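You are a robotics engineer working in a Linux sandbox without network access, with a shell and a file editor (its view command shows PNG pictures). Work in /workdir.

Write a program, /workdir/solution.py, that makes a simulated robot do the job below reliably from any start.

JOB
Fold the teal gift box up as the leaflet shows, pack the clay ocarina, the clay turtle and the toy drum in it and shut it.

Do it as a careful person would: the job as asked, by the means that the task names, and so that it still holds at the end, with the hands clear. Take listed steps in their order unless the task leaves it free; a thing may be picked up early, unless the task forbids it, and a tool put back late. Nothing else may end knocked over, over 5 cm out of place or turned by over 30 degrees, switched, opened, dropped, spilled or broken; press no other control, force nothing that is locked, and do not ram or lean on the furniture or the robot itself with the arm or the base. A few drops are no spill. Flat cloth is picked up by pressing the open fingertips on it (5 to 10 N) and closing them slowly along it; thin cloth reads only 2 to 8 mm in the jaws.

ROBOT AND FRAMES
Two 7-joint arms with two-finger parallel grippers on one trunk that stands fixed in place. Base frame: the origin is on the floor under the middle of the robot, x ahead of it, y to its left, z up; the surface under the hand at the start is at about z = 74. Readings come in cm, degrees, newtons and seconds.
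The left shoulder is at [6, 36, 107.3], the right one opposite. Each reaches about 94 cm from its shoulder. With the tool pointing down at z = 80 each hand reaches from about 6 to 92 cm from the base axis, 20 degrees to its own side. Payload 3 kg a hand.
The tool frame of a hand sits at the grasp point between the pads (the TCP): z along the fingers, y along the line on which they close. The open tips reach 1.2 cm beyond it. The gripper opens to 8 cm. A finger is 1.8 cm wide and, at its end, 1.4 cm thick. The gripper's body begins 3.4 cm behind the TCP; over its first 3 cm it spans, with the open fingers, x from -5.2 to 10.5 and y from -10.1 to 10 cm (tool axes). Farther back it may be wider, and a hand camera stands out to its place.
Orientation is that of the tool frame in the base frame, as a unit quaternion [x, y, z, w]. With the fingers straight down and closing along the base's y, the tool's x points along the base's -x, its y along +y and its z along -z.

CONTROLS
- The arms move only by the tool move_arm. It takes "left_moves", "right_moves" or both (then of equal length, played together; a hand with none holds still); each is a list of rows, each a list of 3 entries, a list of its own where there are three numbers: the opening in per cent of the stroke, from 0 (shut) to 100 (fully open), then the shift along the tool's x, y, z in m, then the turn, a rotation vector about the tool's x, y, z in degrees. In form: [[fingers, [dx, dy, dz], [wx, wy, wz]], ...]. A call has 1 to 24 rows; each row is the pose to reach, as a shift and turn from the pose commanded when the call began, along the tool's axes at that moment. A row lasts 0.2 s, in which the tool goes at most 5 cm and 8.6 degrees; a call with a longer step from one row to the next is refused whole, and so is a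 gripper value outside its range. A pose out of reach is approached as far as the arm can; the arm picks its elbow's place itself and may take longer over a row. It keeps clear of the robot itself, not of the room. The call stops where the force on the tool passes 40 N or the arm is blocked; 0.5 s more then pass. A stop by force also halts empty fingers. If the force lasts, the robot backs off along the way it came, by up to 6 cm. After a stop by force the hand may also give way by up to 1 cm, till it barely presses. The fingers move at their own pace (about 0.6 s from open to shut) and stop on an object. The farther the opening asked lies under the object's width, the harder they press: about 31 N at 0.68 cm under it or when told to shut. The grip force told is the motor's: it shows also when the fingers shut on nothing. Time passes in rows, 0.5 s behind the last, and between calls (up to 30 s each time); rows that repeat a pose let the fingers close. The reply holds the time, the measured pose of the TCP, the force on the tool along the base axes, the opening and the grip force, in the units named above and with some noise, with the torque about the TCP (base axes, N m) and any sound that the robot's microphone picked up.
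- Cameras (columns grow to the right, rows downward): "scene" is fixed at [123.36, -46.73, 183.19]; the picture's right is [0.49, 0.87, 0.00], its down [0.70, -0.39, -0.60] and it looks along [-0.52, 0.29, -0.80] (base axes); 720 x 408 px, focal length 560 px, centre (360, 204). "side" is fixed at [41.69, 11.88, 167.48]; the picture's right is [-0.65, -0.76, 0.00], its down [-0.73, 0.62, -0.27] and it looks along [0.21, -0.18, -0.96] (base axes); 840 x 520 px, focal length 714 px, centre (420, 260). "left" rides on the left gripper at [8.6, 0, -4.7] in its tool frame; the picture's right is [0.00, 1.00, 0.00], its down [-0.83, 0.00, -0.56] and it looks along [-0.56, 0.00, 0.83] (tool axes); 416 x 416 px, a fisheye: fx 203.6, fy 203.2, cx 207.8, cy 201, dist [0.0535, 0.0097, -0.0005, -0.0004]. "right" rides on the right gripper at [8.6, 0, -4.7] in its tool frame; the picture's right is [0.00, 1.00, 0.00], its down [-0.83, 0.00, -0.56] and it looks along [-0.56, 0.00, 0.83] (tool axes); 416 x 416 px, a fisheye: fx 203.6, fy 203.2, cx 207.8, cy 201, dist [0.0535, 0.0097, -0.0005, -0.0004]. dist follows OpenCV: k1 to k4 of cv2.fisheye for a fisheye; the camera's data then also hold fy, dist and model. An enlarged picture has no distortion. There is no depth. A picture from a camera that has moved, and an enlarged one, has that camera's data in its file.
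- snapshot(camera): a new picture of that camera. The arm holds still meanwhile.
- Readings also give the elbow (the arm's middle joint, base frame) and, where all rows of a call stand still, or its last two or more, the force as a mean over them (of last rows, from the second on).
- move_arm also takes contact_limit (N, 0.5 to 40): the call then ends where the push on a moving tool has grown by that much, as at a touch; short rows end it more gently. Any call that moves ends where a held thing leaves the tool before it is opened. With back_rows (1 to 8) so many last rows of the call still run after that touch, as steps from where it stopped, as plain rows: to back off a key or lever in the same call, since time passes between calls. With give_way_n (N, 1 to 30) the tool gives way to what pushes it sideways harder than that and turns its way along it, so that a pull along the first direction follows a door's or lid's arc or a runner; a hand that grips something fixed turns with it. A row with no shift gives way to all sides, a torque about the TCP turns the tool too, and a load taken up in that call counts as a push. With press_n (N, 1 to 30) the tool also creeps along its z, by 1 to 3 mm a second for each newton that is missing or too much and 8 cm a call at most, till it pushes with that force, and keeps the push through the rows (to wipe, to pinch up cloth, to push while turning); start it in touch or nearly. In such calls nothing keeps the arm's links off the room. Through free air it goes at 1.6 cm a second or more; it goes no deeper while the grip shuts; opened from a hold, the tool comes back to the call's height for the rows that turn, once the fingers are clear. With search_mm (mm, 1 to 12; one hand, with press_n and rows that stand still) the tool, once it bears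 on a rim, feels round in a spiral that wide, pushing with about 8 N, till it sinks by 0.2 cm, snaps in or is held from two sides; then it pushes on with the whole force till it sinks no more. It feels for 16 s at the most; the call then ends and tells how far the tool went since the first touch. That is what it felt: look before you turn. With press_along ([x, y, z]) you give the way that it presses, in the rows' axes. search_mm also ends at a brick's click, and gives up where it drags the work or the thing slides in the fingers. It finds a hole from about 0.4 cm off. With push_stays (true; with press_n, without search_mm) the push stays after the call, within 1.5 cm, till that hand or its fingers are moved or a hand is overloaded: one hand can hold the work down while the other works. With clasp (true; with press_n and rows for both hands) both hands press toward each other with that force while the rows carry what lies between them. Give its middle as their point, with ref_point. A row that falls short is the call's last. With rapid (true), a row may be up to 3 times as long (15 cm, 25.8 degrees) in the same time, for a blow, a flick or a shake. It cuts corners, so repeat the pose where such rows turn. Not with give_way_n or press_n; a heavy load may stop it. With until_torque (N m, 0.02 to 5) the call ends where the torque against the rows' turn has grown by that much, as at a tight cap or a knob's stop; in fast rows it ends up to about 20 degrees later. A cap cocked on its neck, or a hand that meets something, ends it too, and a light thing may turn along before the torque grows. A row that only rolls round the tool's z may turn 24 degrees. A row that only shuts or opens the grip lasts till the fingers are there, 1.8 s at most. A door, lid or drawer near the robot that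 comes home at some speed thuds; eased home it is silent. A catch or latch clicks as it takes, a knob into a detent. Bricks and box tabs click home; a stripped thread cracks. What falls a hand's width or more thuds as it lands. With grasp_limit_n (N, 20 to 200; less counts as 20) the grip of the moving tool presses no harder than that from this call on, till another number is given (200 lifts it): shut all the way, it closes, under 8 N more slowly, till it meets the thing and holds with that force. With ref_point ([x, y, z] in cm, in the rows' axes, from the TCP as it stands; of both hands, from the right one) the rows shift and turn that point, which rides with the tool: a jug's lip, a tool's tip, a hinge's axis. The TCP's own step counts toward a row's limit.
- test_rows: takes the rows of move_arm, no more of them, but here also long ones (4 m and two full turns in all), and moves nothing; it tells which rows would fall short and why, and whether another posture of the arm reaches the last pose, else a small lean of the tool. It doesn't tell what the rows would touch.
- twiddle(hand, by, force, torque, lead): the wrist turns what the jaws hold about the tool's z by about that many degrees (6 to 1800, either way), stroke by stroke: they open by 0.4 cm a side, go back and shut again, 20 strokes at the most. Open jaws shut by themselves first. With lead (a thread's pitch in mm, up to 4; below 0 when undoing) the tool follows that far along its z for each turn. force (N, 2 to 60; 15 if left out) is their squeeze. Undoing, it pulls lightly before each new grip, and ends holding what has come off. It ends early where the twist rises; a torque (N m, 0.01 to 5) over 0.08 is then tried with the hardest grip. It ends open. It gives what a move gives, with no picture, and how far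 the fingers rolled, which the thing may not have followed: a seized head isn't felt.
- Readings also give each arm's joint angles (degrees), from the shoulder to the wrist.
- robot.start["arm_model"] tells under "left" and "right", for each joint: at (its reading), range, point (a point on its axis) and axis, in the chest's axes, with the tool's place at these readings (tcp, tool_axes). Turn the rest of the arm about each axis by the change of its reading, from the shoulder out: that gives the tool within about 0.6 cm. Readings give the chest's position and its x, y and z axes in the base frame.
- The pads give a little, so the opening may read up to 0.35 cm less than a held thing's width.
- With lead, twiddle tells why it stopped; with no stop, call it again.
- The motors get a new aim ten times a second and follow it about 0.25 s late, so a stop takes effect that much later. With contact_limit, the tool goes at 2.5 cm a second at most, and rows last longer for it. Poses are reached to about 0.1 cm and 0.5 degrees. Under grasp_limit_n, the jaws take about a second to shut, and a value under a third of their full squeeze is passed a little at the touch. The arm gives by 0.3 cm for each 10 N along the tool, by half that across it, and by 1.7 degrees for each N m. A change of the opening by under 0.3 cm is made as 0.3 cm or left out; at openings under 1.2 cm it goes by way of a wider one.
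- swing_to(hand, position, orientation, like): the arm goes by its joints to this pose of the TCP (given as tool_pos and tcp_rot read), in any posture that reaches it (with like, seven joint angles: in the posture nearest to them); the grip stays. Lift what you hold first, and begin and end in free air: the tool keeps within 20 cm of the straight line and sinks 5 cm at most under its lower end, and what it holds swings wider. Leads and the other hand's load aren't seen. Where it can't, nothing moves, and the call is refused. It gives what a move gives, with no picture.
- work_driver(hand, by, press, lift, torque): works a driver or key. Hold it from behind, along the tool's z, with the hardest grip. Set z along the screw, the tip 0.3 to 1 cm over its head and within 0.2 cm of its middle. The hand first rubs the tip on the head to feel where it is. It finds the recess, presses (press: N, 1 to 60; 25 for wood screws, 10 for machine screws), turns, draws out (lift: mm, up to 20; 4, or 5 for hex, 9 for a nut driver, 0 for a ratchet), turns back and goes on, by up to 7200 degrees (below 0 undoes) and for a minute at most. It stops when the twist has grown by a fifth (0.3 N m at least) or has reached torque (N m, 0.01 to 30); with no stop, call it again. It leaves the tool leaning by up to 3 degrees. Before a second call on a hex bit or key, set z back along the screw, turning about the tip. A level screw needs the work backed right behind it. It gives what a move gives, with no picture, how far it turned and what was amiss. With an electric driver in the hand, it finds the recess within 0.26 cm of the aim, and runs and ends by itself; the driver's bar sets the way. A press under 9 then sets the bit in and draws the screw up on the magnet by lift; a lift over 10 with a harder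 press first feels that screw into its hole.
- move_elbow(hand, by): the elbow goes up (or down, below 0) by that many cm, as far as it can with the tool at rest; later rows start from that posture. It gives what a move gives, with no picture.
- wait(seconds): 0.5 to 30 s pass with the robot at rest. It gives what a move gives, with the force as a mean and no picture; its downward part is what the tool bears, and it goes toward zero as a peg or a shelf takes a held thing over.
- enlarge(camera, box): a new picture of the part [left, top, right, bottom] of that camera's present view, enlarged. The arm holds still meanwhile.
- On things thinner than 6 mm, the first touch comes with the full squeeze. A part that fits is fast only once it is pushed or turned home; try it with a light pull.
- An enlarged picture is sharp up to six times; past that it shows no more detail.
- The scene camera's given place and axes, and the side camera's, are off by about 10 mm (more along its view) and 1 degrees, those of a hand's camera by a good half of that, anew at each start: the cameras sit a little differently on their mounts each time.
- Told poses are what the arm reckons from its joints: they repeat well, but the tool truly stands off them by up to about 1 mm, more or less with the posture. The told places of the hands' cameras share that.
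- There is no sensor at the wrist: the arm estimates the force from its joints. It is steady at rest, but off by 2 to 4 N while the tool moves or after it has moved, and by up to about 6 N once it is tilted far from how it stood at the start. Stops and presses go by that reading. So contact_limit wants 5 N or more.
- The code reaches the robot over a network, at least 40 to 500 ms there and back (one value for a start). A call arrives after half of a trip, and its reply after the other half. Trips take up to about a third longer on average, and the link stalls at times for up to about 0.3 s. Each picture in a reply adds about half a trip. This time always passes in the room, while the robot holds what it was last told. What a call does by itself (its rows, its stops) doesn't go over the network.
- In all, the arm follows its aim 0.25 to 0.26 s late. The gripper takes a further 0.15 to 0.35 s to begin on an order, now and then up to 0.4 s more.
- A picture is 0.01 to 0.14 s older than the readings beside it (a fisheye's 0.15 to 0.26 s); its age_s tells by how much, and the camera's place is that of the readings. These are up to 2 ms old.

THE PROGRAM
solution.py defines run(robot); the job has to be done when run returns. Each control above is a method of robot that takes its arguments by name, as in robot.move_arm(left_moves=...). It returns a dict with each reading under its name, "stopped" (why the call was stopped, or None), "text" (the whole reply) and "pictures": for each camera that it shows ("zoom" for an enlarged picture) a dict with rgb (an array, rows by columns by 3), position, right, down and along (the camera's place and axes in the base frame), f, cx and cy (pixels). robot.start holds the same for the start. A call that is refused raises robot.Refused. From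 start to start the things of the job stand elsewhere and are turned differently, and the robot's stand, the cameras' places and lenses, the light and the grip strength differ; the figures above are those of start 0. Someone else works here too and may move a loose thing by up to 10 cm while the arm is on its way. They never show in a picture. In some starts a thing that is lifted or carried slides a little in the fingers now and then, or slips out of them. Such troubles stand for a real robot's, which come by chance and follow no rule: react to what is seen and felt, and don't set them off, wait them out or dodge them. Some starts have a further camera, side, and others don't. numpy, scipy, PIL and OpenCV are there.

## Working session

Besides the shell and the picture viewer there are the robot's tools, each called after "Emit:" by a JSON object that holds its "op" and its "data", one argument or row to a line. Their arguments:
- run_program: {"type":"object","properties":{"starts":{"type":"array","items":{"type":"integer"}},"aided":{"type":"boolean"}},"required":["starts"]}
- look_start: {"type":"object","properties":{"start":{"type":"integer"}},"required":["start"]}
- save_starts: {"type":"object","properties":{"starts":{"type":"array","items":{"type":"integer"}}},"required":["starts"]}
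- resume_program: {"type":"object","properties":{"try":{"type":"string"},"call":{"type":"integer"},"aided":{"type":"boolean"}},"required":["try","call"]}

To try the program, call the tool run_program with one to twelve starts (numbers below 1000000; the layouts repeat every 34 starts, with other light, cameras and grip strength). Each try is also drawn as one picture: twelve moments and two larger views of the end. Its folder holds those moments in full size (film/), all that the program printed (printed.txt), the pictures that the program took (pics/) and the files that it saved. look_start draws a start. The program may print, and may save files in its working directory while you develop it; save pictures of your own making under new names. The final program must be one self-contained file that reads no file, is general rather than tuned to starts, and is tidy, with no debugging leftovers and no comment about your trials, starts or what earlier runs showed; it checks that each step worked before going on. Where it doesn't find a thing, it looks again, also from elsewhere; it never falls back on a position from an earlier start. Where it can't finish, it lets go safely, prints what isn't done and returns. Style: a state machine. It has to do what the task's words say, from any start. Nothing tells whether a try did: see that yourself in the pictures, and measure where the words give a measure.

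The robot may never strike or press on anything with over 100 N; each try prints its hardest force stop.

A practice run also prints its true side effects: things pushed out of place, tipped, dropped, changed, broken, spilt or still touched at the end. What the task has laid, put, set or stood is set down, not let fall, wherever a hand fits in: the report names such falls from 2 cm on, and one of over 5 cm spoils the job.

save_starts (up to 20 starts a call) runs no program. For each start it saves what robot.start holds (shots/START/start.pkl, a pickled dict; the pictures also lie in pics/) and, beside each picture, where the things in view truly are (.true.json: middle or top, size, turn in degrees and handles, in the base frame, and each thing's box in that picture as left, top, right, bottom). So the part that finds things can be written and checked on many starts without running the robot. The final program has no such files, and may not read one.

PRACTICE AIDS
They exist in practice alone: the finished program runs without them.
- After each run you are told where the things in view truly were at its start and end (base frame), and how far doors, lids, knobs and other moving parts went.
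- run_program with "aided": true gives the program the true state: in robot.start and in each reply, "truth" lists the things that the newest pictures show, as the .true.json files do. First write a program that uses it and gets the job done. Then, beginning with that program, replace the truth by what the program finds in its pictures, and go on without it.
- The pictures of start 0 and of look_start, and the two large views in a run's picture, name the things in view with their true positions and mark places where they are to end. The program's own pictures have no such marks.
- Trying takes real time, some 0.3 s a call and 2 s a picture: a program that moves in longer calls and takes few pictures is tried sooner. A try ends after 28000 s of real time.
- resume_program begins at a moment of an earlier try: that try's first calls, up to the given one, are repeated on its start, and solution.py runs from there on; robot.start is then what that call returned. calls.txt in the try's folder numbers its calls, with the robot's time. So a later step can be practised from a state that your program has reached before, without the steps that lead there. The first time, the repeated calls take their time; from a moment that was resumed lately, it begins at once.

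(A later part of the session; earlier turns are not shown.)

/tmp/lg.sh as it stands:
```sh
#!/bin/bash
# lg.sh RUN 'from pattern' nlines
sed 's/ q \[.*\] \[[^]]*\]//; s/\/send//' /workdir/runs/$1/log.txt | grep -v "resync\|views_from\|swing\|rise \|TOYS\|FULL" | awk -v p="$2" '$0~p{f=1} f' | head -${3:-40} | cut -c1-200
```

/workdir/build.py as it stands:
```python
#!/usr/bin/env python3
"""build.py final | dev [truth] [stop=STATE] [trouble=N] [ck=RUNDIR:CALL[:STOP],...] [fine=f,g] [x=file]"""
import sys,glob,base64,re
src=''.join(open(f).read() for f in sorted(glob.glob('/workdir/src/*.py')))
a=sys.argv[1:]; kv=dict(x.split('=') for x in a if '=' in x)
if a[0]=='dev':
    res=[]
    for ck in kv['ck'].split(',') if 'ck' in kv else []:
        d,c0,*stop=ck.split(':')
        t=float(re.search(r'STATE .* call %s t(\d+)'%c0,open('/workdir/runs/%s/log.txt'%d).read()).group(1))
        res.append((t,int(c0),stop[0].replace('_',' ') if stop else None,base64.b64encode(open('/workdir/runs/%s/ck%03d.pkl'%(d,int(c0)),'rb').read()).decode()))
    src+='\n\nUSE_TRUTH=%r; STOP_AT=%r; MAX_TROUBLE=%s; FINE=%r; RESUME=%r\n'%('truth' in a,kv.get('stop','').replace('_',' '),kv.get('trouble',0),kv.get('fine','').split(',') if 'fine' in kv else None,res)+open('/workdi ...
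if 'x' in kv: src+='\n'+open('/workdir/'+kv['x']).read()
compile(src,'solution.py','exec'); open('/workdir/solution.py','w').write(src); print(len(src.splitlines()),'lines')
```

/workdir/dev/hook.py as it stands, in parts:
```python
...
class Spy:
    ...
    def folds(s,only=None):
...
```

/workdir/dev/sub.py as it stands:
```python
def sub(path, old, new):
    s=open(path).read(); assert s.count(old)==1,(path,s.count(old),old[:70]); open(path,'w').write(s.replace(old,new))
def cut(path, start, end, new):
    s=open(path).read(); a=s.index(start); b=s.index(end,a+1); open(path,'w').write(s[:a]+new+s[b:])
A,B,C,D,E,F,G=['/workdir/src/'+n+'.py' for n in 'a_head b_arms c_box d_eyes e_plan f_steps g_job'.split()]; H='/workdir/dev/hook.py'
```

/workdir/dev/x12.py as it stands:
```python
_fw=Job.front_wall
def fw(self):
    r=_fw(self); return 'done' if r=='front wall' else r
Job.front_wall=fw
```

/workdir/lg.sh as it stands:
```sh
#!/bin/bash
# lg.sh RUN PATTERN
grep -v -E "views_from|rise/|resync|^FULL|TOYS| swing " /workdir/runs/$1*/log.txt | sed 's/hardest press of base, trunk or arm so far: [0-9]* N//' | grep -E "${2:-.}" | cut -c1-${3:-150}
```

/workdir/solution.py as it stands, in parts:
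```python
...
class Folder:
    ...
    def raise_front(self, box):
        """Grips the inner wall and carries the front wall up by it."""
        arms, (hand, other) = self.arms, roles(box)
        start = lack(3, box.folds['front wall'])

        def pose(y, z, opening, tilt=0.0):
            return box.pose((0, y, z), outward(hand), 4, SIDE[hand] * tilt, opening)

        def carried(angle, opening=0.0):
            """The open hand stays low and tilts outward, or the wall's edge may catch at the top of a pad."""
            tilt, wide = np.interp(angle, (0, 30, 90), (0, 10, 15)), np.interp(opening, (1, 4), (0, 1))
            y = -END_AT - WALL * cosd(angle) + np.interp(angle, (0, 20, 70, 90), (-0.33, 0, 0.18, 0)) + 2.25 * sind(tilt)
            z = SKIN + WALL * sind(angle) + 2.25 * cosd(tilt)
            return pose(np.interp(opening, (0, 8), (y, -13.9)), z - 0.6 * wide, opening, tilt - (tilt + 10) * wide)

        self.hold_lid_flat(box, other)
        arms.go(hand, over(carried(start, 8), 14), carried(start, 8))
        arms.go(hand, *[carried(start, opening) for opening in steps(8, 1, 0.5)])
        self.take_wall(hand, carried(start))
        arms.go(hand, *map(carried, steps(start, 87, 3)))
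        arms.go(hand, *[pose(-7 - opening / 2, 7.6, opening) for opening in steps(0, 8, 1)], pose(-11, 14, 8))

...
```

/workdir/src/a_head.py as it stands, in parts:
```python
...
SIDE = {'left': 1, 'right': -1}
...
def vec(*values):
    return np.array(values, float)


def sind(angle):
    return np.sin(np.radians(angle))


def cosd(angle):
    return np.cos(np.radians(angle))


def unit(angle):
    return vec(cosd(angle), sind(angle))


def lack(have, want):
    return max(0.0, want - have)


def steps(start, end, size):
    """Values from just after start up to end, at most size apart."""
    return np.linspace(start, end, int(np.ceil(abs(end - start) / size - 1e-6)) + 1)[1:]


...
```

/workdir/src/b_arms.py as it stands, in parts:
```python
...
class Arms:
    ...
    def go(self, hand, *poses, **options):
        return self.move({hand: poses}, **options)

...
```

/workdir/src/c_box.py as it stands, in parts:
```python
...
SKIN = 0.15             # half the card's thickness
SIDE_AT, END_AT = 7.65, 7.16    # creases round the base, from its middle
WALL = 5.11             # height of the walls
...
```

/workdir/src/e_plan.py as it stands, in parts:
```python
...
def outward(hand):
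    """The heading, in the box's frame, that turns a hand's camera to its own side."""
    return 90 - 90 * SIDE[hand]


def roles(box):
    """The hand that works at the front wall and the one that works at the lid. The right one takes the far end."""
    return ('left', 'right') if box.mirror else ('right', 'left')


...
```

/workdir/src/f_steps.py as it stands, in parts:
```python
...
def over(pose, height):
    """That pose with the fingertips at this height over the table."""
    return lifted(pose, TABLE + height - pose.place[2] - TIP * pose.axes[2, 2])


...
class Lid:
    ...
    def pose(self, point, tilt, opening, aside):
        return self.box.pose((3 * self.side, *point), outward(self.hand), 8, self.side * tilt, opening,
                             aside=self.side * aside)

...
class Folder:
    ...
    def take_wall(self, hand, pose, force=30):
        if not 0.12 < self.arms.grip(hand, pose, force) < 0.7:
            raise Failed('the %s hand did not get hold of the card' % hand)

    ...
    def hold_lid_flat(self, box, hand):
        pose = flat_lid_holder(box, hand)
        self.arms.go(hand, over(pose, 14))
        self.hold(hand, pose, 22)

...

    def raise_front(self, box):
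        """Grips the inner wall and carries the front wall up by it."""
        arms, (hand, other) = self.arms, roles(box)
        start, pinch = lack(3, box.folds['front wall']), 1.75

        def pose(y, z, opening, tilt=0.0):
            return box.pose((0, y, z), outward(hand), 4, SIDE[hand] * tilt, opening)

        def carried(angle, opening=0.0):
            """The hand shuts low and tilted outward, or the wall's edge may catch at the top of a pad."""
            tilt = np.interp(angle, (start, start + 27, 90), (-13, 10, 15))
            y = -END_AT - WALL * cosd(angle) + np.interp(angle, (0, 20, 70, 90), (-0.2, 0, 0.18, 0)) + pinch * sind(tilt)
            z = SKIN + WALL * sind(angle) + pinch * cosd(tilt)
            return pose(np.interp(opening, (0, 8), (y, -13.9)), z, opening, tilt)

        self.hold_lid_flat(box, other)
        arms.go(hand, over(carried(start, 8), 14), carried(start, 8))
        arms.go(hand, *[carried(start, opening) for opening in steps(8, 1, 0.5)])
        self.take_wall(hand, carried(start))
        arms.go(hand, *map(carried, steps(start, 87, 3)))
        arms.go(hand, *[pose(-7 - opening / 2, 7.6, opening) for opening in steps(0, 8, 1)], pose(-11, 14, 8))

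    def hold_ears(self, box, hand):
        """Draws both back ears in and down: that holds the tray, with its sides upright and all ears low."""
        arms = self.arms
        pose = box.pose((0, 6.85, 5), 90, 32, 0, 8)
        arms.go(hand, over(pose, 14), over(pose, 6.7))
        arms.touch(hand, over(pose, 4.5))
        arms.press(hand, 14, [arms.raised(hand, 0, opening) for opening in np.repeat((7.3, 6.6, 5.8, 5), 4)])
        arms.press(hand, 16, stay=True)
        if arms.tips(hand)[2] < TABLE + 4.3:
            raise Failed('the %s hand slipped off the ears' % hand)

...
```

Emit:
{"op": "resume_program", "data": {
  "try": "134_start279",
  "call": 131,
  "aided": true
}}

```text
start 279: the program ran to its end; ended at 333 s after 23 calls; force stops 0; side effects: none; picture: runs/135_start279/film.png
truly, at the start (base frame, cm): teal gift box middle [64.8, -2.4, 74.1], turned 94.0 degrees; clay ocarina middle [75.9, 15.2, 75.1], turned -32.0 degrees; teal gift box inside top [64.6, -2.4, 74.3], turned 94.0 degrees; clay turtle middle [62.1, 17.4, 75.1], turned 91.0 degrees; toy drum middle [46.2, 12.8, 75.1], turned 102.0 degrees; leaflet middle [61.4, 37.6, 87.3], turned 0.0 degrees; teal gift box left back ear middle [55.8, -13.2, 74.1], turned to 0.0 degrees (shut 90.0, open 0.0); teal gift box left lid wing middle [46.2, -12.8, 74.1], turned to 0.0 degrees (shut 90.0, open 0.0); teal gift box left side middle [65.5, -12.6, 74.1], turned to -0.0 degrees (shut 90.0, open 0.0); teal gift box lid middle [45.9, -3.7, 74.1], turned to 0.0 degrees (shut 90.0, open 0.0); teal gift box back wall middle [55.0, -3.0, 74.1], turned to -0.0 degrees (shut 90.0, open 0.0); teal gift box lid flap middle [37.2, -4.3, 74.1], turned to 0.0 degrees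 (shut 90.0, open 0.0); teal gift box right back ear middle [54.4, 7.1, 74.1], turned to 0.0 degrees (shut 90.0, open 0.0); teal gift box right side middle [64.0, 7.8, 74.1], turned to -0.0 degrees (shut 90.0, open 0.0); teal gift box left front ear middle [75.2, -11.9, 74.1], turned to -0.0 degrees (shut 90.0, open 0.0); teal gift box right lid wing middle [44.9, 5.4, 74.1], turned to 0.0 degrees (shut 90.0, open 0.0)
truly, at the end (base frame, cm): teal gift box middle [55.4, -8.1, 74.2], turned 90.0 degrees; clay ocarina middle [75.9, 15.2, 75.1], turned -32.0 degrees; teal gift box inside top [55.2, -8.1, 74.3], turned 90.0 degrees; clay turtle middle [62.1, 17.4, 75.1], turned 91.0 degrees; toy drum middle [46.2, 12.8, 75.1], turned 102.0 degrees; teal gift box right back ear middle [48.4, -2.3, 77.5], turned to 86.2 degrees (shut 90.0, open 0.0); teal gift box left back ear middle [48.3, -13.2, 77.0], turned to 85.0 degrees (shut 90.0, open 0.0); teal gift box left side middle [55.4, -16.0, 76.7], turned to 82.9 degrees (shut 90.0, open 0.0); teal gift box right side middle [55.4, 0.4, 76.6], turned to 70.9 degrees (shut 90.0, open 0.0); teal gift box right front ear middle [62.5, -2.4, 77.5], turned to 85.4 degrees (shut 90.0, open 0.0); teal gift box left front ear middle [62.5, -13.1, 77.0], turned to 84.6 degrees (shut 90.0, open 0.0); teal gift box left lid wing middle [36.2, -17.2, 74.2], turned to 0.0 degrees (shut 90.0, open 0.0); teal gift box right lid wing middle [36.2, 1.1, 74.2], turned to 0.2 degrees (shut 90.0, open 0.0); teal gift box back wall middle [45.7, -8.1, 74.2], turned to -0.0 degrees (shut 90.0, open 0.0); teal gift box lid middle [36.5, -8.0, 74.1], turned to 0.0 degrees (shut 90.0, open 0.0); teal gift box front wall middle [65.1, -8.1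, 74.2], turned to 0.0 degrees (shut 90.0, open 0.0)
truly, parts that move: teal gift box left back ear turns from 90 (shut) to 0 (open) degrees: 0 at the start, -48.8 to 161.4 on the way, 85 at the end; teal gift box left lid wing turns from 90 (shut) to 0 (open) degrees: 0 at the start, 0 to 0 on the way, 0 at the end; teal gift box left side turns from 90 (shut) to 0 (open) degrees: -0 at the start, -4.8 to 152.9 on the way, 82.9 at the end; teal gift box lid turns from 90 (shut) to 0 (open) degrees: 0 at the start, -0.1 to 4.3 on the way, 0 at the end; teal gift box back wall turns from 90 (shut) to 0 (open) degrees: -0 at the start, -0.6 to 4.1 on the way, -0 at the end; teal gift box lid flap turns from 90 (shut) to 0 (open) degrees: 0 at the start, 0 to 0.1 on the way, 0.1 at the end; teal gift box right back ear turns from 90 (shut) to 0 (open) degrees: 0 at the start, -40.1 to 164.8 on the way, 86.2 at the end; teal gift box right side turns from 90 (shut) to 0 (open) degrees: -0 at the start, -0 to 150.5 on the way, 70.9 at the end
Trouble with front wall: the right hand did not get hold of the card
The box is folded, packed and shut.
```

```bash
cd /workdir && /tmp/lg.sh $(ls runs | tail -1) raise_front 20
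```

```text
  136 t297 raise_front  R(-0.07 -13.88 1.82|1 1 1|8.0) iw=4 wt=38
  137 t302 raise_front  R(-0.06 -12.98 1.91|2 1 -0|1.0) box -0.2 0.1 t2 fw=4 wt=48
  138 t303 grip  R(-0.09 -12.85 1.88|3 0 -1|0.7) box -0.2 0.1 t2 
## Trouble with front wall: the right hand did not get hold of the card
  139 t305 free  R(-0.09 -12.83 1.90|2 1 -1|1.8) box -0.2 0.1 t2 fw=3 wt=44
  140 t306 free  R(-0.06 -12.80 4.94|-0 -1 -1|1.8) box -0.2 0.2 t8 bw=4 l=4
  141 t308 free  L(2.78 16.60 2.43|0 -1 1|0.0) box -0.2 0.3 t8 
LOOK 145 (54.0 -9.4 84.8) mis 0.026 cpu 0.3 err -0.19 0.16 -0.2 ls=72/71 rs=83/82 fw=2/-1 wt=26/38 iw=13/3
STATE front wall call 145 t312
  146 t316 stand_aside  L(44.76 9.88 34.99|-1 -0 2|8.0) 
  147 t321 slide  R(-8.00 -0.01 3.14|2 0 0|3.5) 
  148 t323 grip  R(-8.03 0.05 3.09|2 -0 -0|0.3) 
  149 t326 slide  R(-6.53 -2.15 3.07|1 0 -1|0.3) box 1.4 -1.3 t0 
  150 t328 slide  R(-6.49 -2.16 3.07|1 0 -1|3.0) box 1.4 -1.3 t0 
LOOK 154 (55.5 -7.9 90.1) mis 0.042 cpu 0.1 err -0.20 0.13 0.1 ls=73/71 rs=84/83 fw=1/0 wt=26/38 iw=15/3
## The box is folded, packed and shut.
END t333 lbe=86 rbe=85 rs=83 ls=71 lfe=85 rfe=85 lw=0 rw=0 bw=-0 l=0 fw=0 f=0 iw=3 wt=38
```

```bash
cd /workdir && PYTHONPATH=dev python3 - <<'E'
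from sub import *
sub(F,'''            tilt = np.interp(angle, (start, start + 27, 90), (-13, 10, 15))
            y = -END_AT - WALL * cosd(angle) + np.interp(angle, (0, 20, 70, 90), (-0.2, 0, 0.18, 0)) + pinch * sind(tilt)
            z = SKIN + WALL * sind(angle) + pinch * cosd(tilt)
            return pose(np.interp(opening, (0, 8), (y, -13.9)), z, opening, tilt)
''','''            tilt = np.interp(angle, (start, start + 27, 90), (-6, 10, 15))
            y = -END_AT - WALL * cosd(angle) + np.interp(angle, (70, 90), (0.18, 0)) + pinch * sind(tilt)
            z = SKIN + WALL * sind(angle) + pinch * cosd(tilt)
            return pose(np.interp(opening, (1, 8), (y, -13.9)), z, opening, np.interp(opening, (1, 4), (tilt, -14)))
''')
sub(F,"box.folds['front wall']), 1.75\n","box.folds['front wall']), 1.85\n")
E
./build.py dev ck=134_start279:131,134_start277:123,134_start278:141,134_start272:128,126_start247:142,126_start268:154,126_start247:158 x=dev/x12.py trouble=1
```

```text
1854 lines
```

Emit:
{"op": "resume_program", "data": {
  "try": "134_start279",
  "call": 131,
  "aided": true
}}

```text
start 279: the program ran to its end; ended at 313 s after 14 calls; force stops 0; side effects: none; picture: runs/136_start279/film.png
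truly, at the start (base frame, cm): teal gift box middle [64.8, -2.4, 74.1], turned 94.0 degrees; clay ocarina middle [75.9, 15.2, 75.1], turned -32.0 degrees; teal gift box inside top [64.6, -2.4, 74.3], turned 94.0 degrees; clay turtle middle [62.1, 17.4, 75.1], turned 91.0 degrees; toy drum middle [46.2, 12.8, 75.1], turned 102.0 degrees; leaflet middle [61.4, 37.6, 87.3], turned 0.0 degrees; teal gift box left back ear middle [55.8, -13.2, 74.1], turned to 0.0 degrees (shut 90.0, open 0.0); teal gift box left lid wing middle [46.2, -12.8, 74.1], turned to 0.0 degrees (shut 90.0, open 0.0); teal gift box left side middle [65.5, -12.6, 74.1], turned to -0.0 degrees (shut 90.0, open 0.0); teal gift box lid middle [45.9, -3.7, 74.1], turned to 0.0 degrees (shut 90.0, open 0.0); teal gift box back wall middle [55.0, -3.0, 74.1], turned to -0.0 degrees (shut 90.0, open 0.0); teal gift box lid flap middle [37.2, -4.3, 74.1], turned to 0.0 degrees (shut 90.0, open 0.0); teal gift box right back ear middle [54.4, 7.1, 74.1], turned to 0.0 degrees (shut 90.0, open 0.0); teal gift box right side middle [64.0, 7.8, 74.1], turned to -0.0 degrees (shut 90.0, open 0.0); teal gift box left front ear middle [75.2, -11.9, 74.1], turned to -0.0 degrees (shut 90.0, open 0.0); teal gift box right lid wing middle [44.9, 5.4, 74.1], turned to 0.0 degrees (shut 90.0, open 0.0)
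truly, at the end (base frame, cm): teal gift box middle [53.5, -9.6, 74.2], turned 84.0 degrees; clay ocarina middle [75.9, 15.2, 75.1], turned -32.0 degrees; teal gift box inside top [53.3, -9.6, 74.3], turned 84.0 degrees; clay turtle middle [62.1, 17.4, 75.1], turned 91.0 degrees; toy drum middle [46.2, 12.8, 75.1], turned 102.0 degrees; teal gift box left back ear middle [45.9, -14.1, 77.1], turned to 84.9 degrees (shut 90.0, open 0.0); teal gift box right back ear middle [47.0, -3.2, 77.5], turned to 86.2 degrees (shut 90.0, open 0.0); teal gift box left side middle [52.7, -17.6, 76.7], turned to 81.7 degrees (shut 90.0, open 0.0); teal gift box right side middle [54.3, -1.1, 76.6], turned to 71.0 degrees (shut 90.0, open 0.0); teal gift box left front ear middle [60.0, -15.4, 77.1], turned to 84.6 degrees (shut 90.0, open 0.0); teal gift box right front ear middle [61.0, -4.6, 77.6], turned to 85.4 degrees (shut 90.0, open 0.0); teal gift box left lid wing middle [33.4, -16.8, 74.2], turned to 0.0 degrees (shut 90.0, open 0.0); teal gift box right lid wing middle [35.2, 1.4, 74.2], turned to 0.2 degrees (shut 90.0, open 0.0); teal gift box back wall middle [43.8, -8.7, 74.2], turned to 0.5 degrees (shut 90.0, open 0.0); teal gift box lid middle [34.6, -7.8, 74.2], turned to -0.4 degrees (shut 90.0, open 0.0); teal gift box front wall middle [63.1, -10.5, 74.2], turned to -0.7 degrees (shut 90.0, open 0.0)
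truly, parts that move: teal gift box left back ear turns from 90 (shut) to 0 (open) degrees: 0 at the start, 0 to 85.2 on the way, 84.9 at the end; teal gift box left lid wing turns from 90 (shut) to 0 (open) degrees: 0 at the start, 0 to 0 on the way, 0 at the end; teal gift box left side turns from 90 (shut) to 0 (open) degrees: -0 at the start, -0 to 81.7 on the way, 81.7 at the end; teal gift box lid turns from 90 (shut) to 0 (open) degrees: 0 at the start, -0.4 to 5 on the way, -0.4 at the end; teal gift box back wall turns from 90 (shut) to 0 (open) degrees: -0 at the start, -0 to 4.5 on the way, 0.5 at the end; teal gift box lid flap turns from 90 (shut) to 0 (open) degrees: 0 at the start, 0 to 0 on the way, 0 at the end; teal gift box right back ear turns from 90 (shut) to 0 (open) degrees: 0 at the start, 0 to 86.5 on the way, 86.2 at the end; teal gift box right side turns from 90 (shut) to 0 (open) degrees: -0 at the start, -0 to 71 on the way, 71 at the end
Trouble with front wall: the right hand did not get hold of the card
```

```bash
cd /workdir && /tmp/lg.sh $(ls runs | tail -1) raise_front 20
```

```text
  136 t297 raise_front  R(-0.04 -13.87 2.07|1 1 1|8.0) iw=4 wt=38
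  137 t301 raise_front  R(-0.11 -12.69 2.23|1 -8 -0|1.2) box -0.3 0.2 t2 bw=2 fw=9 iw=0 wt=50
  138 t302 grip  R(-0.15 -12.68 2.21|1 -11 -1|0.9) box -0.3 0.2 t1 fw=12
## Trouble with front wall: the right hand did not get hold of the card
  139 t305 free  R(-0.16 -12.74 2.35|1 1 0|1.9) box -0.3 0.2 t3 fw=3 iw=4 wt=47
  140 t306 free  R(-0.06 -12.31 4.99|1 0 -1|1.9) box -0.3 0.3 t10 bw=4 l=5 wt=44
  141 t308 free  L(2.88 16.64 2.51|1 -1 2|0.0) box -0.3 0.7 t9 
LOOK 145 (53.6 -9.4 84.7) mis 0.029 cpu 0.3 err -0.16 0.06 0.7 ls=72/71 rs=83/82 fw=2/-1 wt=26/38 iw=12/3
STOPPED
END t313 lbe=86 rbe=85 rs=82 ls=71 lfe=85 rfe=85 lw=0 rw=0 bw=0 l=-0 fw=-1 f=0 iw=3 wt=38
```

```bash
cd /workdir && PYTHONPATH=dev python3 - <<'E'
from sub import *
sub(F,'''            """The hand shuts low and tilted outward, or the wall's edge may catch at the top of a pad."""
            tilt = np.interp(angle, (start, start + 27, 90), (-6, 10, 15))
            y = -END_AT - WALL * cosd(angle) + np.interp(angle, (70, 90), (0.18, 0)) + pinch * sind(tilt)
            z = SKIN + WALL * sind(angle) + pinch * cosd(tilt)
            return pose(np.interp(opening, (1, 8), (y, -13.9)), z, opening, np.interp(opening, (1, 4), (tilt, -14)))
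''','''            """Shutting, a pad's top stays just under the edge, which would catch on it; at last it strokes the wall down."""
            tilt = np.interp(angle, (0, 30, 90), (0, 10, 15))
            y = -END_AT - WALL * cosd(angle) + np.interp(angle, (20, 70, 90), (0, 0.18, 0)) + 2.25 * sind(tilt)
            z = SKIN + WALL * sind(angle) + 2.25 * cosd(tilt) + np.interp(opening, (1, 1.5, 4.5), (0, 0.7, -0.55))
            return pose(np.interp(opening, (1.5, 8), (y, -13.9)), z, opening, np.interp(opening, (1.5, 4.5), (tilt, -12)))
''')
sub(F,"start, pinch = lack(3, box.folds['front wall']), 1.85\n","start = lack(3, box.folds['front wall'])\n")
E
./build.py dev ck=134_start279:131,134_start277:123,134_start278:141,134_start272:128,126_start247:142,126_start268:154,126_start247:158 x=dev/x12.py trouble=1 fine=raise_front
```

```text
1854 lines
```

Emit:
{"op": "resume_program", "data": {
  "try": "134_start279",
  "call": 131,
  "aided": true
}}

```text
start 279: the program ran to its end; ended at 320 s after 23 calls; force stops 0; side effects: none; picture: runs/137_start279/film.png
truly, at the start (base frame, cm): teal gift box middle [64.8, -2.4, 74.1], turned 94.0 degrees; clay ocarina middle [75.9, 15.2, 75.1], turned -32.0 degrees; teal gift box inside top [64.6, -2.4, 74.3], turned 94.0 degrees; clay turtle middle [62.1, 17.4, 75.1], turned 91.0 degrees; toy drum middle [46.2, 12.8, 75.1], turned 102.0 degrees; leaflet middle [61.4, 37.6, 87.3], turned 0.0 degrees; teal gift box left back ear middle [55.8, -13.2, 74.1], turned to 0.0 degrees (shut 90.0, open 0.0); teal gift box left lid wing middle [46.2, -12.8, 74.1], turned to 0.0 degrees (shut 90.0, open 0.0); teal gift box left side middle [65.5, -12.6, 74.1], turned to -0.0 degrees (shut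 90.0, open 0.0); teal gift box lid middle [45.9, -3.7, 74.1], turned to 0.0 degrees (shut 90.0, open 0.0); teal gift box back wall middle [55.0, -3.0, 74.1], turned to -0.0 degrees (shut 90.0, open 0.0); teal gift box lid flap middle [37.2, -4.3, 74.1], turned to 0.0 degrees (shut 90.0, open 0.0); teal gift box right back ear middle [54.4, 7.1, 74.1], turned to 0.0 degrees (shut 90.0, open 0.0); teal gift box right side middle [64.0, 7.8, 74.1], turned to -0.0 degrees (shut 90.0, open 0.0); teal gift box left front ear middle [75.2, -11.9, 74.1], turned to -0.0 degrees (shut 90.0, open 0.0); teal gift box right lid wing middle [44.9, 5.4, 74.1], turned to 0.0 degrees (shut 90.0, open 0.0)
truly, at the end (base frame, cm): teal gift box middle [53.2, -9.1, 74.2], turned 85.0 degrees; clay ocarina middle [75.9, 15.2, 75.1], turned -32.0 degrees; teal gift box inside top [53.1, -9.1, 74.3], turned 85.0 degrees; clay turtle middle [62.1, 17.4, 75.1], turned 91.0 degrees; toy drum middle [46.2, 12.8, 75.1], turned 102.0 degrees; teal gift box right back ear middle [46.7, -2.8, 77.5], turned to 86.2 degrees (shut 90.0, open 0.0); teal gift box left back ear middle [45.7, -13.7, 77.1], turned to 84.9 degrees (shut 90.0, open 0.0); teal gift box left side middle [52.6, -17.1, 76.7], turned to 81.7 degrees (shut 90.0, open 0.0); teal gift box right side middle [53.9, -0.7, 76.6], turned to 70.9 degrees (shut 90.0, open 0.0); teal gift box left front ear middle [59.9, -14.8, 77.1], turned to 84.7 degrees (shut 90.0, open 0.0); teal gift box right front ear middle [60.7, -4.0, 77.6], turned to 85.5 degrees (shut 90.0, open 0.0); teal gift box right lid wing middle [34.8, 1.6, 74.2], turned to 0.3 degrees (shut 90.0, open 0.0); teal gift box left lid wing middle [33.3, -16.6, 74.2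], turned to 0.0 degrees (shut 90.0, open 0.0); teal gift box back wall middle [43.5, -8.3, 74.2], turned to 0.2 degrees (shut 90.0, open 0.0); teal gift box lid middle [34.4, -7.5, 74.2], turned to -0.1 degrees (shut 90.0, open 0.0); teal gift box front wall middle [62.9, -9.9, 74.2], turned to -0.7 degrees (shut 90.0, open 0.0)
truly, parts that move: teal gift box left back ear turns from 90 (shut) to 0 (open) degrees: 0 at the start, 0 to 85.2 on the way, 84.9 at the end; teal gift box left lid wing turns from 90 (shut) to 0 (open) degrees: 0 at the start, 0 to 0 on the way, 0 at the end; teal gift box left side turns from 90 (shut) to 0 (open) degrees: -0 at the start, -0 to 81.7 on the way, 81.7 at the end; teal gift box lid turns from 90 (shut) to 0 (open) degrees: 0 at the start, -0.1 to 5.5 on the way, -0.1 at the end; teal gift box back wall turns from 90 (shut) to 0 (open) degrees: -0 at the start, -0 to 5 on the way, 0.2 at the end; teal gift box lid flap turns from 90 (shut) to 0 (open) degrees: 0 at the start, 0 to 0 on the way, 0 at the end; teal gift box right back ear turns from 90 (shut) to 0 (open) degrees: 0 at the start, 0 to 86.5 on the way, 86.2 at the end; teal gift box right side turns from 90 (shut) to 0 (open) degrees: -0 at the start, -0 to 70.9 on the way, 70.9 at the end
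Trouble with front wall: the right hand did not get hold of the card
```

```bash
cd /workdir && /tmp/lg.sh $(ls runs | tail -1) raise_front 40 | tail -n +6
```

```text
  141 t301 raise_front  R(-0.09 -13.90 1.91|0 1 2|8.0) 
  142 t302 raise_front  R(-0.08 -13.63 1.95|-1 1 0|6.6) 
  143 t303 raise_front  R(-0.06 -13.16 1.93|1 -0 -0|5.2) 
  144 t304 raise_front  R(-0.05 -12.79 2.37|1 -1 -1|3.5) box -0.2 0.2 t2 wt=41
  145 t306 raise_front  R(-0.09 -12.48 2.98|-0 -1 0|2.1) box -0.2 0.2 t5 wt=48
  146 t308 raise_front  R(-0.19 -12.62 2.61|1 -8 0|1.1) box -0.3 0.2 t3 fw=10 iw=1 wt=53
  147 t309 grip  R(-0.20 -12.64 2.56|1 -8 1|0.9) box -0.3 0.2 t2 
## Trouble with front wall: the right hand did not get hold of the card
  148 t312 free  R(-0.18 -12.66 2.66|1 -2 -1|2.0) box -0.3 0.2 t4 fw=4 iw=5 wt=50
  149 t313 free  R(-0.12 -12.28 5.44|2 -0 0|2.0) box -0.3 0.3 t11 bw=5 l=6 wt=45
  150 t314 free  L(2.85 16.68 2.62|-1 -1 1|0.0) box -0.2 1.0 t9 wt=42
LOOK 154 (53.3 -8.9 85.4) mis 0.035 cpu 0.3 err -0.16 0.12 0.4 ls=72/71 rs=84/82 fw=2/-1 wt=25/38 iw=13/3
STOPPED
END t319 lbe=86 rbe=85 rs=82 ls=71 lfe=86 rfe=85 lw=0 rw=0 bw=0 l=-0 fw=-1 f=0 iw=3 wt=38
```

```bash
cd /workdir && PYTHONPATH=dev python3 - <<'E'
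from sub import *
s=open(F).read()
a=s.index("    def raise_front(self, box):"); b=s.index("    def hold_ears(self, box, hand):")
new='''    def raise_front(self, box):
        """Pushes the inner wall upright with one pad, grips it low and carries the front wall up by it."""
        arms, (hand, other), folds = self.arms, roles(box), box.folds
        s, start = SIDE[hand], lack(3, folds['front wall'])
        flattest = min(start + folds['wall top'] + folds['inner wall'], 80) - 15

        def outer_pad(point, opening, tilt=0.0):
            return box.pose((0, *point), outward(hand), 4, s * tilt, opening, aside=-s * opening / 2)

        def wall_top(angle):
            return vec(-END_AT, SKIN) + WALL * unit(180 - angle)

        def pushing(slope, clear=0.0):
            """The pad rises with the wall's edge, which sticks to it. A push on the wall's face would lift the tray."""
            point = wall_top(start) + 5.4 * unit(180 - slope) - (SKIN + clear, 1)
            return outer_pad(point, np.interp(slope, (30, 90), (6, 2)) + clear, -6)

        def carried(angle, opening=0.0):
            tilt, inward = np.interp(angle, (0, 30, 90), (0, 10, 15)), np.interp(angle, (20, 70, 90), (0, 0.18, 0))
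            return outer_pad(wall_top(angle) + (inward, 0) + 2.25 * unit(90 - tilt), opening, tilt)

        self.hold_lid_flat(box, other)
        arms.go(hand, over(pushing(flattest, 0.7), 14), pushing(flattest, 0.7))
        arms.go(hand, *map(pushing, steps(flattest, 94 + start / 3, 4)))
        arms.go(hand, carried(start, 2), carried(start, 1), step=0.4)
        self.take_wall(hand, carried(start))
        arms.go(hand, *map(carried, steps(start, 87, 3)))
        arms.go(hand, *[outer_pad((-7 - opening, 7.6), opening) for opening in steps(0, 8, 1)], outer_pad((-15, 14), 8))

'''
open(F,'w').write(s[:a]+new+s[b:])
E
./build.py dev ck=134_start279:131,134_start277:123,134_start278:141,134_start272:128,126_start247:142,126_start268:154,126_start247:158 x=dev/x12.py trouble=1
```

```text
1861 lines
```

Emit:
{"op": "resume_program", "data": {
  "try": "134_start279",
  "call": 131,
  "aided": true
}}

```text
start 279: the program ran to its end; ended at 321 s after 15 calls; force stops 0; side effects: none; picture: runs/138_start279/film.png
truly, at the start (base frame, cm): teal gift box middle [64.8, -2.4, 74.1], turned 94.0 degrees; clay ocarina middle [75.9, 15.2, 75.1], turned -32.0 degrees; teal gift box inside top [64.6, -2.4, 74.3], turned 94.0 degrees; clay turtle middle [62.1, 17.4, 75.1], turned 91.0 degrees; toy drum middle [46.2, 12.8, 75.1], turned 102.0 degrees; leaflet middle [61.4, 37.6, 87.3], turned 0.0 degrees; teal gift box left back ear middle [55.8, -13.2, 74.1], turned to 0.0 degrees (shut 90.0, open 0.0); teal gift box left lid wing middle [46.2, -12.8, 74.1], turned to 0.0 degrees (shut 90.0, open 0.0); teal gift box left side middle [65.5, -12.6, 74.1], turned to -0.0 degrees (shut 90.0, open 0.0); teal gift box lid middle [45.9,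 -3.7, 74.1], turned to 0.0 degrees (shut 90.0, open 0.0); teal gift box back wall middle [55.0, -3.0, 74.1], turned to -0.0 degrees (shut 90.0, open 0.0); teal gift box lid flap middle [37.2, -4.3, 74.1], turned to 0.0 degrees (shut 90.0, open 0.0); teal gift box right back ear middle [54.4, 7.1, 74.1], turned to 0.0 degrees (shut 90.0, open 0.0); teal gift box right side middle [64.0, 7.8, 74.1], turned to -0.0 degrees (shut 90.0, open 0.0); teal gift box left front ear middle [75.2, -11.9, 74.1], turned to -0.0 degrees (shut 90.0, open 0.0); teal gift box right lid wing middle [44.9, 5.4, 74.1], turned to 0.0 degrees (shut 90.0, open 0.0)
truly, at the end (base frame, cm): teal gift box middle [54.7, -8.2, 74.2], turned 87.0 degrees; clay ocarina middle [75.9, 15.2, 75.1], turned -32.0 degrees; teal gift box inside top [54.5, -8.2, 74.3], turned 87.0 degrees; clay turtle middle [62.1, 17.4, 75.1], turned 91.0 degrees; toy drum middle [46.2, 12.8, 75.1], turned 102.0 degrees; teal gift box right back ear middle [48.0, -2.1, 77.5], turned to 86.5 degrees (shut 90.0, open 0.0); teal gift box left back ear middle [47.3, -13.1, 77.1], turned to 85.2 degrees (shut 90.0, open 0.0); teal gift box left side middle [54.2, -16.3, 76.7], turned to 81.2 degrees (shut 90.0, open 0.0); teal gift box right side middle [55.1, 0.2, 76.6], turned to 70.9 degrees (shut 90.0, open 0.0); teal gift box right lid wing middle [36.0, 1.9, 74.2], turned to 0.2 degrees (shut 90.0, open 0.0); teal gift box left lid wing middle [35.0, -16.3, 74.2], turned to 0.0 degrees (shut 90.0, open 0.0); teal gift box right front ear middle [62.0, -2.9, 77.5], turned to 85.8 degrees (shut 90.0, open 0.0); teal gift box left front ear middle [61.4, -13.8, 77.1], turned to 85.0 degrees (shut 90.0, open 0.0); teal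 gift box back wall middle [45.0, -7.7, 74.2], turned to -0.0 degrees (shut 90.0, open 0.0); teal gift box inner wall middle [66.1, -8.9, 80.6], turned to 2.1 degrees (shut 90.0, open 0.0); teal gift box lid middle [35.8, -7.2, 74.2], turned to 0.0 degrees (shut 90.0, open 0.0)
truly, parts that move: teal gift box left back ear turns from 90 (shut) to 0 (open) degrees: 0 at the start, 0 to 85.2 on the way, 85.2 at the end; teal gift box left lid wing turns from 90 (shut) to 0 (open) degrees: 0 at the start, 0 to 0 on the way, 0 at the end; teal gift box left side turns from 90 (shut) to 0 (open) degrees: -0 at the start, -0 to 81.7 on the way, 81.2 at the end; teal gift box lid turns from 90 (shut) to 0 (open) degrees: 0 at the start, 0 to 0 on the way, 0 at the end; teal gift box back wall turns from 90 (shut) to 0 (open) degrees: -0 at the start, -0 to 0.6 on the way, -0 at the end; teal gift box lid flap turns from 90 (shut) to 0 (open) degrees: 0 at the start, 0 to 0 on the way, 0 at the end; teal gift box right back ear turns from 90 (shut) to 0 (open) degrees: 0 at the start, 0 to 86.5 on the way, 86.5 at the end; teal gift box right side turns from 90 (shut) to 0 (open) degrees: -0 at the start, -0 to 70.9 on the way, 70.9 at the end
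The box is folded, packed and shut.
```

```bash
cd /workdir && /tmp/lg.sh $(ls runs | tail -1) raise_front 40
```

```text
  136 t297 raise_front  R(0.01 -14.69 1.93|1 1 0|6.7) iw=4 wt=38
  137 t301 raise_front  R(-0.03 -11.11 4.73|2 -2 1|2.0) fw=6 iw=10 wt=78
  138 t304 raise_front  R(-0.04 -11.84 2.41|1 -3 0|1.1) fw=1 wt=81
  139 t305 grip  R(-0.07 -12.31 2.46|-1 -1 -1|0.3) wt=78
  140 t311 raise_front  R(-0.04 -8.15 7.23|-1 -6 1|0.3) box -0.2 0.1 t1 fw=71 iw=-1 wt=33
  141 t313 raise_front  R(-0.03 -6.87 7.42|1 -3 0|0.3) box -0.2 0.1 t1 rfe=89 fw=85 iw=-3 wt=23
  142 t316 raise_front  R(0.02 -10.99 14.02|1 -1 0|8.0) fw=40 iw=2 wt=42
LOOK 146 (54.8 -8.1 86.9) mis 0.039 cpu 0.3 err -0.10 0.14 -0.1 ls=73/71 rs=83/81 fw=42/40 wt=39/42 iw=4/2
## The box is folded, packed and shut.
END t320 lbe=86 rbe=85 rs=81 ls=71 lfe=86 rfe=85 lw=0 rw=0 bw=-0 l=0 fw=40 f=0 iw=2 wt=42
```

```bash
cd /workdir && ./build.py dev ck=134_start279:131,134_start277:123,134_start278:141,134_start272:128,126_start247:142,126_start268:154,126_start247:158 stop=back_wall trouble=3
```

```text
1856 lines
```

Emit:
{"op": "resume_program", "data": {
  "try": "134_start277",
  "call": 123,
  "aided": true
}}

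```text
start 277: the program ran to its end; ended at 342 s after 35 calls; force stops 0; side effects: none; picture: runs/139_start277/film.png
truly, at the start (base frame, cm): teal gift box middle [57.1, -8.1, 74.1], turned 101.0 degrees; clay ocarina middle [66.0, 7.6, 75.1], turned -22.0 degrees; teal gift box inside top [56.9, -8.1, 74.3], turned 101.0 degrees; clay turtle middle [41.1, 6.7, 75.1], turned 118.0 degrees; toy drum middle [49.4, 7.4, 75.1], turned -159.0 degrees; leaflet middle [53.9, 23.8, 87.3], turned -4.0 degrees; teal gift box left side middle [59.0, -18.1, 74.1], turned to -0.0 degrees (shut 90.0, open 0.0); teal gift box left back ear middle [49.6, -20.0, 74.1], turned to 0.0 degrees (shut 90.0, open 0.0); teal gift box right side middle [55.1, 1.9, 74.1], turned to -0.0 degrees (shut 90.0, open 0.0); teal gift box left front ear middle [68.6, -16.2, 74.1], turned to -0.0 degrees (shut 90.0, open 0.0); teal gift box right front ear middle [64.7, 3.8, 74.1], turned to -0.0 degrees (shut 90.0, open 0.0); teal gift box left lid wing middle [40.0, -20.8, 74.1], turned to 0.0 degrees (shut 90.0, open 0.0); teal gift box back wall middle [47.5, -10.0, 74.1], turned to -0.0 degrees (shut 90.0, open 0.0); teal gift box right back ear middle [45.6, 0.0, 74.1], turned to 0.0 degrees (shut 90.0, open 0.0); teal gift box front wall middle [66.6, -6.2, 74.1], turned to -0.0 degrees (shut 90.0, open 0.0); teal gift box lid middle [38.5, -11.8, 74.1], turned to 0.0 degrees (shut 90.0, open 0.0)
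truly, at the end (base frame, cm): teal gift box middle [57.1, -12.5, 74.2], turned 88.0 degrees; clay ocarina middle [66.0, 7.6, 75.1], turned -22.0 degrees; teal gift box inside top [56.9, -12.5, 74.3], turned 88.0 degrees; clay turtle middle [41.1, 6.7, 75.1], turned 118.0 degrees; toy drum middle [49.4, 7.4, 75.1], turned -159.0 degrees; teal gift box right back ear middle [50.0, -7.5, 76.6], turned to 81.5 degrees (shut 90.0, open 0.0); teal gift box left back ear middle [49.9, -17.0, 76.6], turned to 85.2 degrees (shut 90.0, open 0.0); teal gift box right side middle [57.4, -4.9, 76.7], turned to 91.5 degrees (shut 90.0, open 0.0); teal gift box left side middle [56.8, -20.1, 76.7], turned to 91.5 degrees (shut 90.0, open 0.0); teal gift box right lid wing middle [38.2, -2.7, 74.2], turned to 0.1 degrees (shut 90.0, open 0.0); leaflet middle [53.9, 23.8, 87.3], turned -4.0 degrees; teal gift box left lid wing middle [37.5, -20.9, 74.2], turned to 0.0 degrees (shut 90.0, open 0.0); teal gift box back wall middle [47.4, -12.1, 74.2], turned to 0.0 degrees (shut 90.0, open 0.0); teal gift box lid middle [38.2, -11.8, 74.2], turned to -0.0 degrees (shut 90.0, open 0.0); teal gift box wall top middle [64.0, -12.8, 79.3], turned to 83.5 degrees (shut 90.0, open 0.0); teal gift box right front ear middle [64.1, -8.1, 76.6], turned to 89.6 degrees (shut 90.0, open 0.0)
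truly, parts that move: teal gift box left side turns from 90 (shut) to 0 (open) degrees: -0 at the start, -0 to 151.4 on the way, 91.5 at the end; teal gift box left back ear turns from 90 (shut) to 0 (open) degrees: 0 at the start, -43.4 to 163.8 on the way, 85.2 at the end; teal gift box right side turns from 90 (shut) to 0 (open) degrees: -0 at the start, -0 to 151.2 on the way, 91.5 at the end; teal gift box left front ear turns from 90 (shut) to 0 (open) degrees: -0 at the start, -43.5 to 160.3 on the way, 89.6 at the end; teal gift box right front ear turns from 90 (shut) to 0 (open) degrees: -0 at the start, -42.7 to 160.1 on the way, 89.6 at the end; teal gift box left lid wing turns from 90 (shut) to 0 (open) degrees: 0 at the start, 0 to 0 on the way, 0 at the end; teal gift box back wall turns from 90 (shut) to 0 (open) degrees: -0 at the start, -0.3 to 0.8 on the way, 0 at the end; teal gift box right back ear turns from 90 (shut) to 0 (open) degrees: 0 at the start, -42.7 to 162.7 on the way, 81.5 at the end
The box is folded, packed and shut.
```

Emit:
{"op": "resume_program", "data": {
  "try": "134_start278",
  "call": 141,
  "aided": true
}}

```text
start 278: the program ran to its end; ended at 402 s after 37 calls; force stops 0; side effects: none; picture: runs/140_start278/film.png
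truly, at the start (base frame, cm): teal gift box middle [51.8, -1.6, 74.1], turned -114.0 degrees; clay ocarina middle [69.7, 21.8, 75.1], turned -45.0 degrees; teal gift box inside top [52.0, -1.7, 74.3], turned -114.0 degrees; clay turtle middle [70.3, 11.7, 75.1], turned -14.0 degrees; toy drum middle [61.8, 17.7, 75.1], turned 70.0 degrees; teal gift box right back ear middle [56.4, -14.9, 74.1], turned to 0.0 degrees (shut 90.0, open 0.0); teal gift box right lid wing middle [65.6, -17.8, 74.1], turned to 0.0 degrees (shut 90.0, open 0.0); teal gift box back wall middle [60.7, -5.6, 74.1], turned to -0.0 degrees (shut 90.0, open 0.0); teal gift box lid middle [69.1, -9.4, 74.1], turned to 0.0 degrees (shut 90.0, open 0.0); teal gift box right side middle [47.6, -10.9, 74.1], turned to -0.0 degrees (shut 90.0, open 0.0); leaflet middle [58.5, 37.2, 87.3], turned 2.0 degrees; teal gift box lid flap middle [77.0, -13.0, 74.1], turned to 0.0 degrees (shut 90.0, open 0.0); teal gift box left lid wing middle [73.1, -1.2, 74.1], turned to 0.0 degrees (shut 90.0, open 0.0); teal gift box left back ear middle [64.8, 3.7, 74.1], turned to 0.0 degrees (shut 90.0, open 0.0); teal gift box right front ear middle [38.7, -6.9, 74.1], turned to -0.0 degrees (shut 90.0, open 0.0); teal gift box left side middle [56.0, 7.7, 74.1], turned to -0.0 degrees (shut 90.0, open 0.0)
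truly, at the end (base frame, cm): teal gift box middle [48.1, -7.4, 74.2], turned -92.0 degrees; clay ocarina middle [69.7, 21.8, 75.1], turned -45.0 degrees; teal gift box inside top [48.2, -7.4, 74.3], turned -92.0 degrees; clay turtle middle [70.3, 11.7, 75.1], turned -14.0 degrees; toy drum middle [61.8, 17.7, 75.1], turned 70.0 degrees; teal gift box left back ear middle [55.3, -2.8, 76.6], turned to 83.4 degrees (shut 90.0, open 0.0); teal gift box right back ear middle [54.8, -12.3, 76.6], turned to 87.4 degrees (shut 90.0, open 0.0); teal gift box left side middle [48.3, 0.2, 76.7], turned to 91.5 degrees (shut 90.0, open 0.0); teal gift box right side middle [47.8, -14.9, 76.7], turned to 91.5 degrees (shut 90.0, open 0.0); teal gift box left lid wing middle [67.6, 1.1, 74.2], turned to 0.3 degrees (shut 90.0, open 0.0); teal gift box right lid wing middle [67.0, -17.1, 74.2], turned to 0.1 degrees (shut 90.0, open 0.0); teal gift box back wall middle [57.8, -7.7, 74.2], turned to 0.0 degrees (shut 90.0, open 0.0); teal gift box lid middle [67.0, -8.0, 74.2], turned to -0.0 degrees (shut 90.0, open 0.0); teal gift box wall top middle [41.2, -7.2, 79.3], turned to 81.9 degrees (shut 90.0, open 0.0); teal gift box left front ear middle [41.4, -2.5, 76.6], turned to 89.6 degrees (shut 90.0, open 0.0); teal gift box right front ear middle [41.1, -11.8, 76.6], turned to 89.6 degrees (shut 90.0, open 0.0)
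truly, parts that move: teal gift box right back ear turns from 90 (shut) to 0 (open) degrees: 0 at the start, -45 to 165.4 on the way, 87.4 at the end; teal gift box right lid wing turns from 90 (shut) to 0 (open) degrees: 0 at the start, 0 to 0.1 on the way, 0.1 at the end; teal gift box back wall turns from 90 (shut) to 0 (open) degrees: -0 at the start, -0.5 to 1.4 on the way, 0 at the end; teal gift box lid turns from 90 (shut) to 0 (open) degrees: 0 at the start, -0.2 to 0.1 on the way, -0 at the end; teal gift box right side turns from 90 (shut) to 0 (open) degrees: -0 at the start, -8.5 to 151.8 on the way, 91.5 at the end; teal gift box lid flap turns from 90 (shut) to 0 (open) degrees: 0 at the start, 0 to 0 on the way, 0 at the end; teal gift box left lid wing turns from 90 (shut) to 0 (open) degrees: 0 at the start, 0 to 0.3 on the way, 0.3 at the end; teal gift box left back ear turns from 90 (shut) to 0 (open) degrees: 0 at the start, -49.6 to 164.8 on the way, 83.4 at the end
The box is folded, packed and shut.
```

Emit:
{"op": "resume_program", "data": {
  "try": "126_start247",
  "call": 142,
  "aided": true
}}

```text
start 247: the program ran to its end; ended at 416 s after 57 calls; force stops 0; side effects: none; picture: runs/141_start247/film.png
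truly, at the start (base frame, cm): teal gift box middle [51.4, -10.8, 74.1], turned 108.0 degrees; clay ocarina middle [72.5, 4.1, 75.1], turned 40.0 degrees; teal gift box inside top [51.2, -10.9, 74.3], turned 108.0 degrees; clay turtle middle [52.6, 6.5, 75.1], turned -141.0 degrees; toy drum middle [40.8, 9.4, 75.1], turned -163.0 degrees; leaflet middle [47.4, 25.2, 87.3], turned 1.0 degrees; teal gift box left side middle [54.6, -20.5, 74.1], turned to -0.0 degrees (shut 90.0, open 0.0); teal gift box left back ear middle [45.4, -23.5, 74.1], turned to 0.0 degrees (shut 90.0, open 0.0); teal gift box left front ear middle [63.8, -17.4, 74.1], turned to -0.0 degrees (shut 90.0, open 0.0); teal gift box back wall middle [42.1, -13.9, 74.1], turned to -0.0 degrees (shut 90.0, open 0.0); teal gift box front wall middle [60.6, -7.8, 74.1], turned to -0.0 degrees (shut 90.0, open 0.0); teal gift box right front ear middle [57.4, 1.9, 74.1], turned to -0.0 degrees (shut 90.0, open 0.0); teal gift box right side middle [48.2, -1.1, 74.1], turned to -0.0 degrees (shut 90.0, open 0.0); teal gift box wall top middle [63.4, -6.9, 74.1], turned to -0.0 degrees (shut 90.0, open 0.0); teal gift box left lid wing middle [36.0, -25.5, 74.1], turned to 0.0 degrees (shut 90.0, open 0.0); teal gift box inner wall middle [66.1, -6.0, 74.1], turned to -0.0 degrees (shut 90.0, open 0.0)
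truly, at the end (base frame, cm): teal gift box middle [57.4, -12.6, 74.2], turned 90.0 degrees; clay ocarina middle [72.5, 4.1, 75.1], turned 40.0 degrees; teal gift box inside top [57.2, -12.6, 74.3], turned 90.0 degrees; clay turtle middle [52.6, 6.5, 75.1], turned -141.0 degrees; toy drum middle [40.8, 9.4, 75.1], turned -163.0 degrees; teal gift box right back ear middle [49.9, -7.7, 76.6], turned to 76.5 degrees (shut 90.0, open 0.0); teal gift box left back ear middle [50.2, -17.3, 76.6], turned to 83.1 degrees (shut 90.0, open 0.0); teal gift box left side middle [57.4, -20.1, 76.7], turned to 91.5 degrees (shut 90.0, open 0.0); teal gift box right side middle [57.4, -5.0, 76.7], turned to 91.5 degrees (shut 90.0, open 0.0); leaflet middle [47.4, 25.2, 87.3], turned 1.0 degrees; teal gift box right lid wing middle [38.2, -3.4, 74.2], turned to 0.1 degrees (shut 90.0, open 0.0); teal gift box left lid wing middle [38.1, -21.6, 74.2], turned to 0.0 degrees (shut 90.0, open 0.0); teal gift box back wall middle [47.6, -12.5, 74.2], turned to -0.1 degrees (shut 90.0, open 0.0); teal gift box wall top middle [64.2, -12.6, 79.3], turned to 86.8 degrees (shut 90.0, open 0.0); teal gift box right front ear middle [64.2, -7.9, 76.6], turned to 89.6 degrees (shut 90.0, open 0.0); teal gift box left front ear middle [64.2, -17.2, 76.6], turned to 89.6 degrees (shut 90.0, open 0.0)
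truly, parts that move: teal gift box left side turns from 90 (shut) to 0 (open) degrees: -0 at the start, -0 to 92 on the way, 91.5 at the end; teal gift box left back ear turns from 90 (shut) to 0 (open) degrees: 0 at the start, 0 to 85 on the way, 83.1 at the end; teal gift box left front ear turns from 90 (shut) to 0 (open) degrees: -0 at the start, -0 to 89.8 on the way, 89.6 at the end; teal gift box back wall turns from 90 (shut) to 0 (open) degrees: -0 at the start, -0.8 to 2.9 on the way, -0.1 at the end; teal gift box front wall turns from 90 (shut) to 0 (open) degrees: -0 at the start, -0 to 90.2 on the way, 89.5 at the end; teal gift box right front ear turns from 90 (shut) to 0 (open) degrees: -0 at the start, -0 to 89.8 on the way, 89.6 at the end; teal gift box right side turns from 90 (shut) to 0 (open) degrees: -0 at the start, -0 to 92 on the way, 91.5 at the end; teal gift box wall top turns from 90 (shut) to 0 (open) degrees: -0 at the start, -0 to 98 on the way, 86.8 at the end
The box is folded, packed and shut.
```

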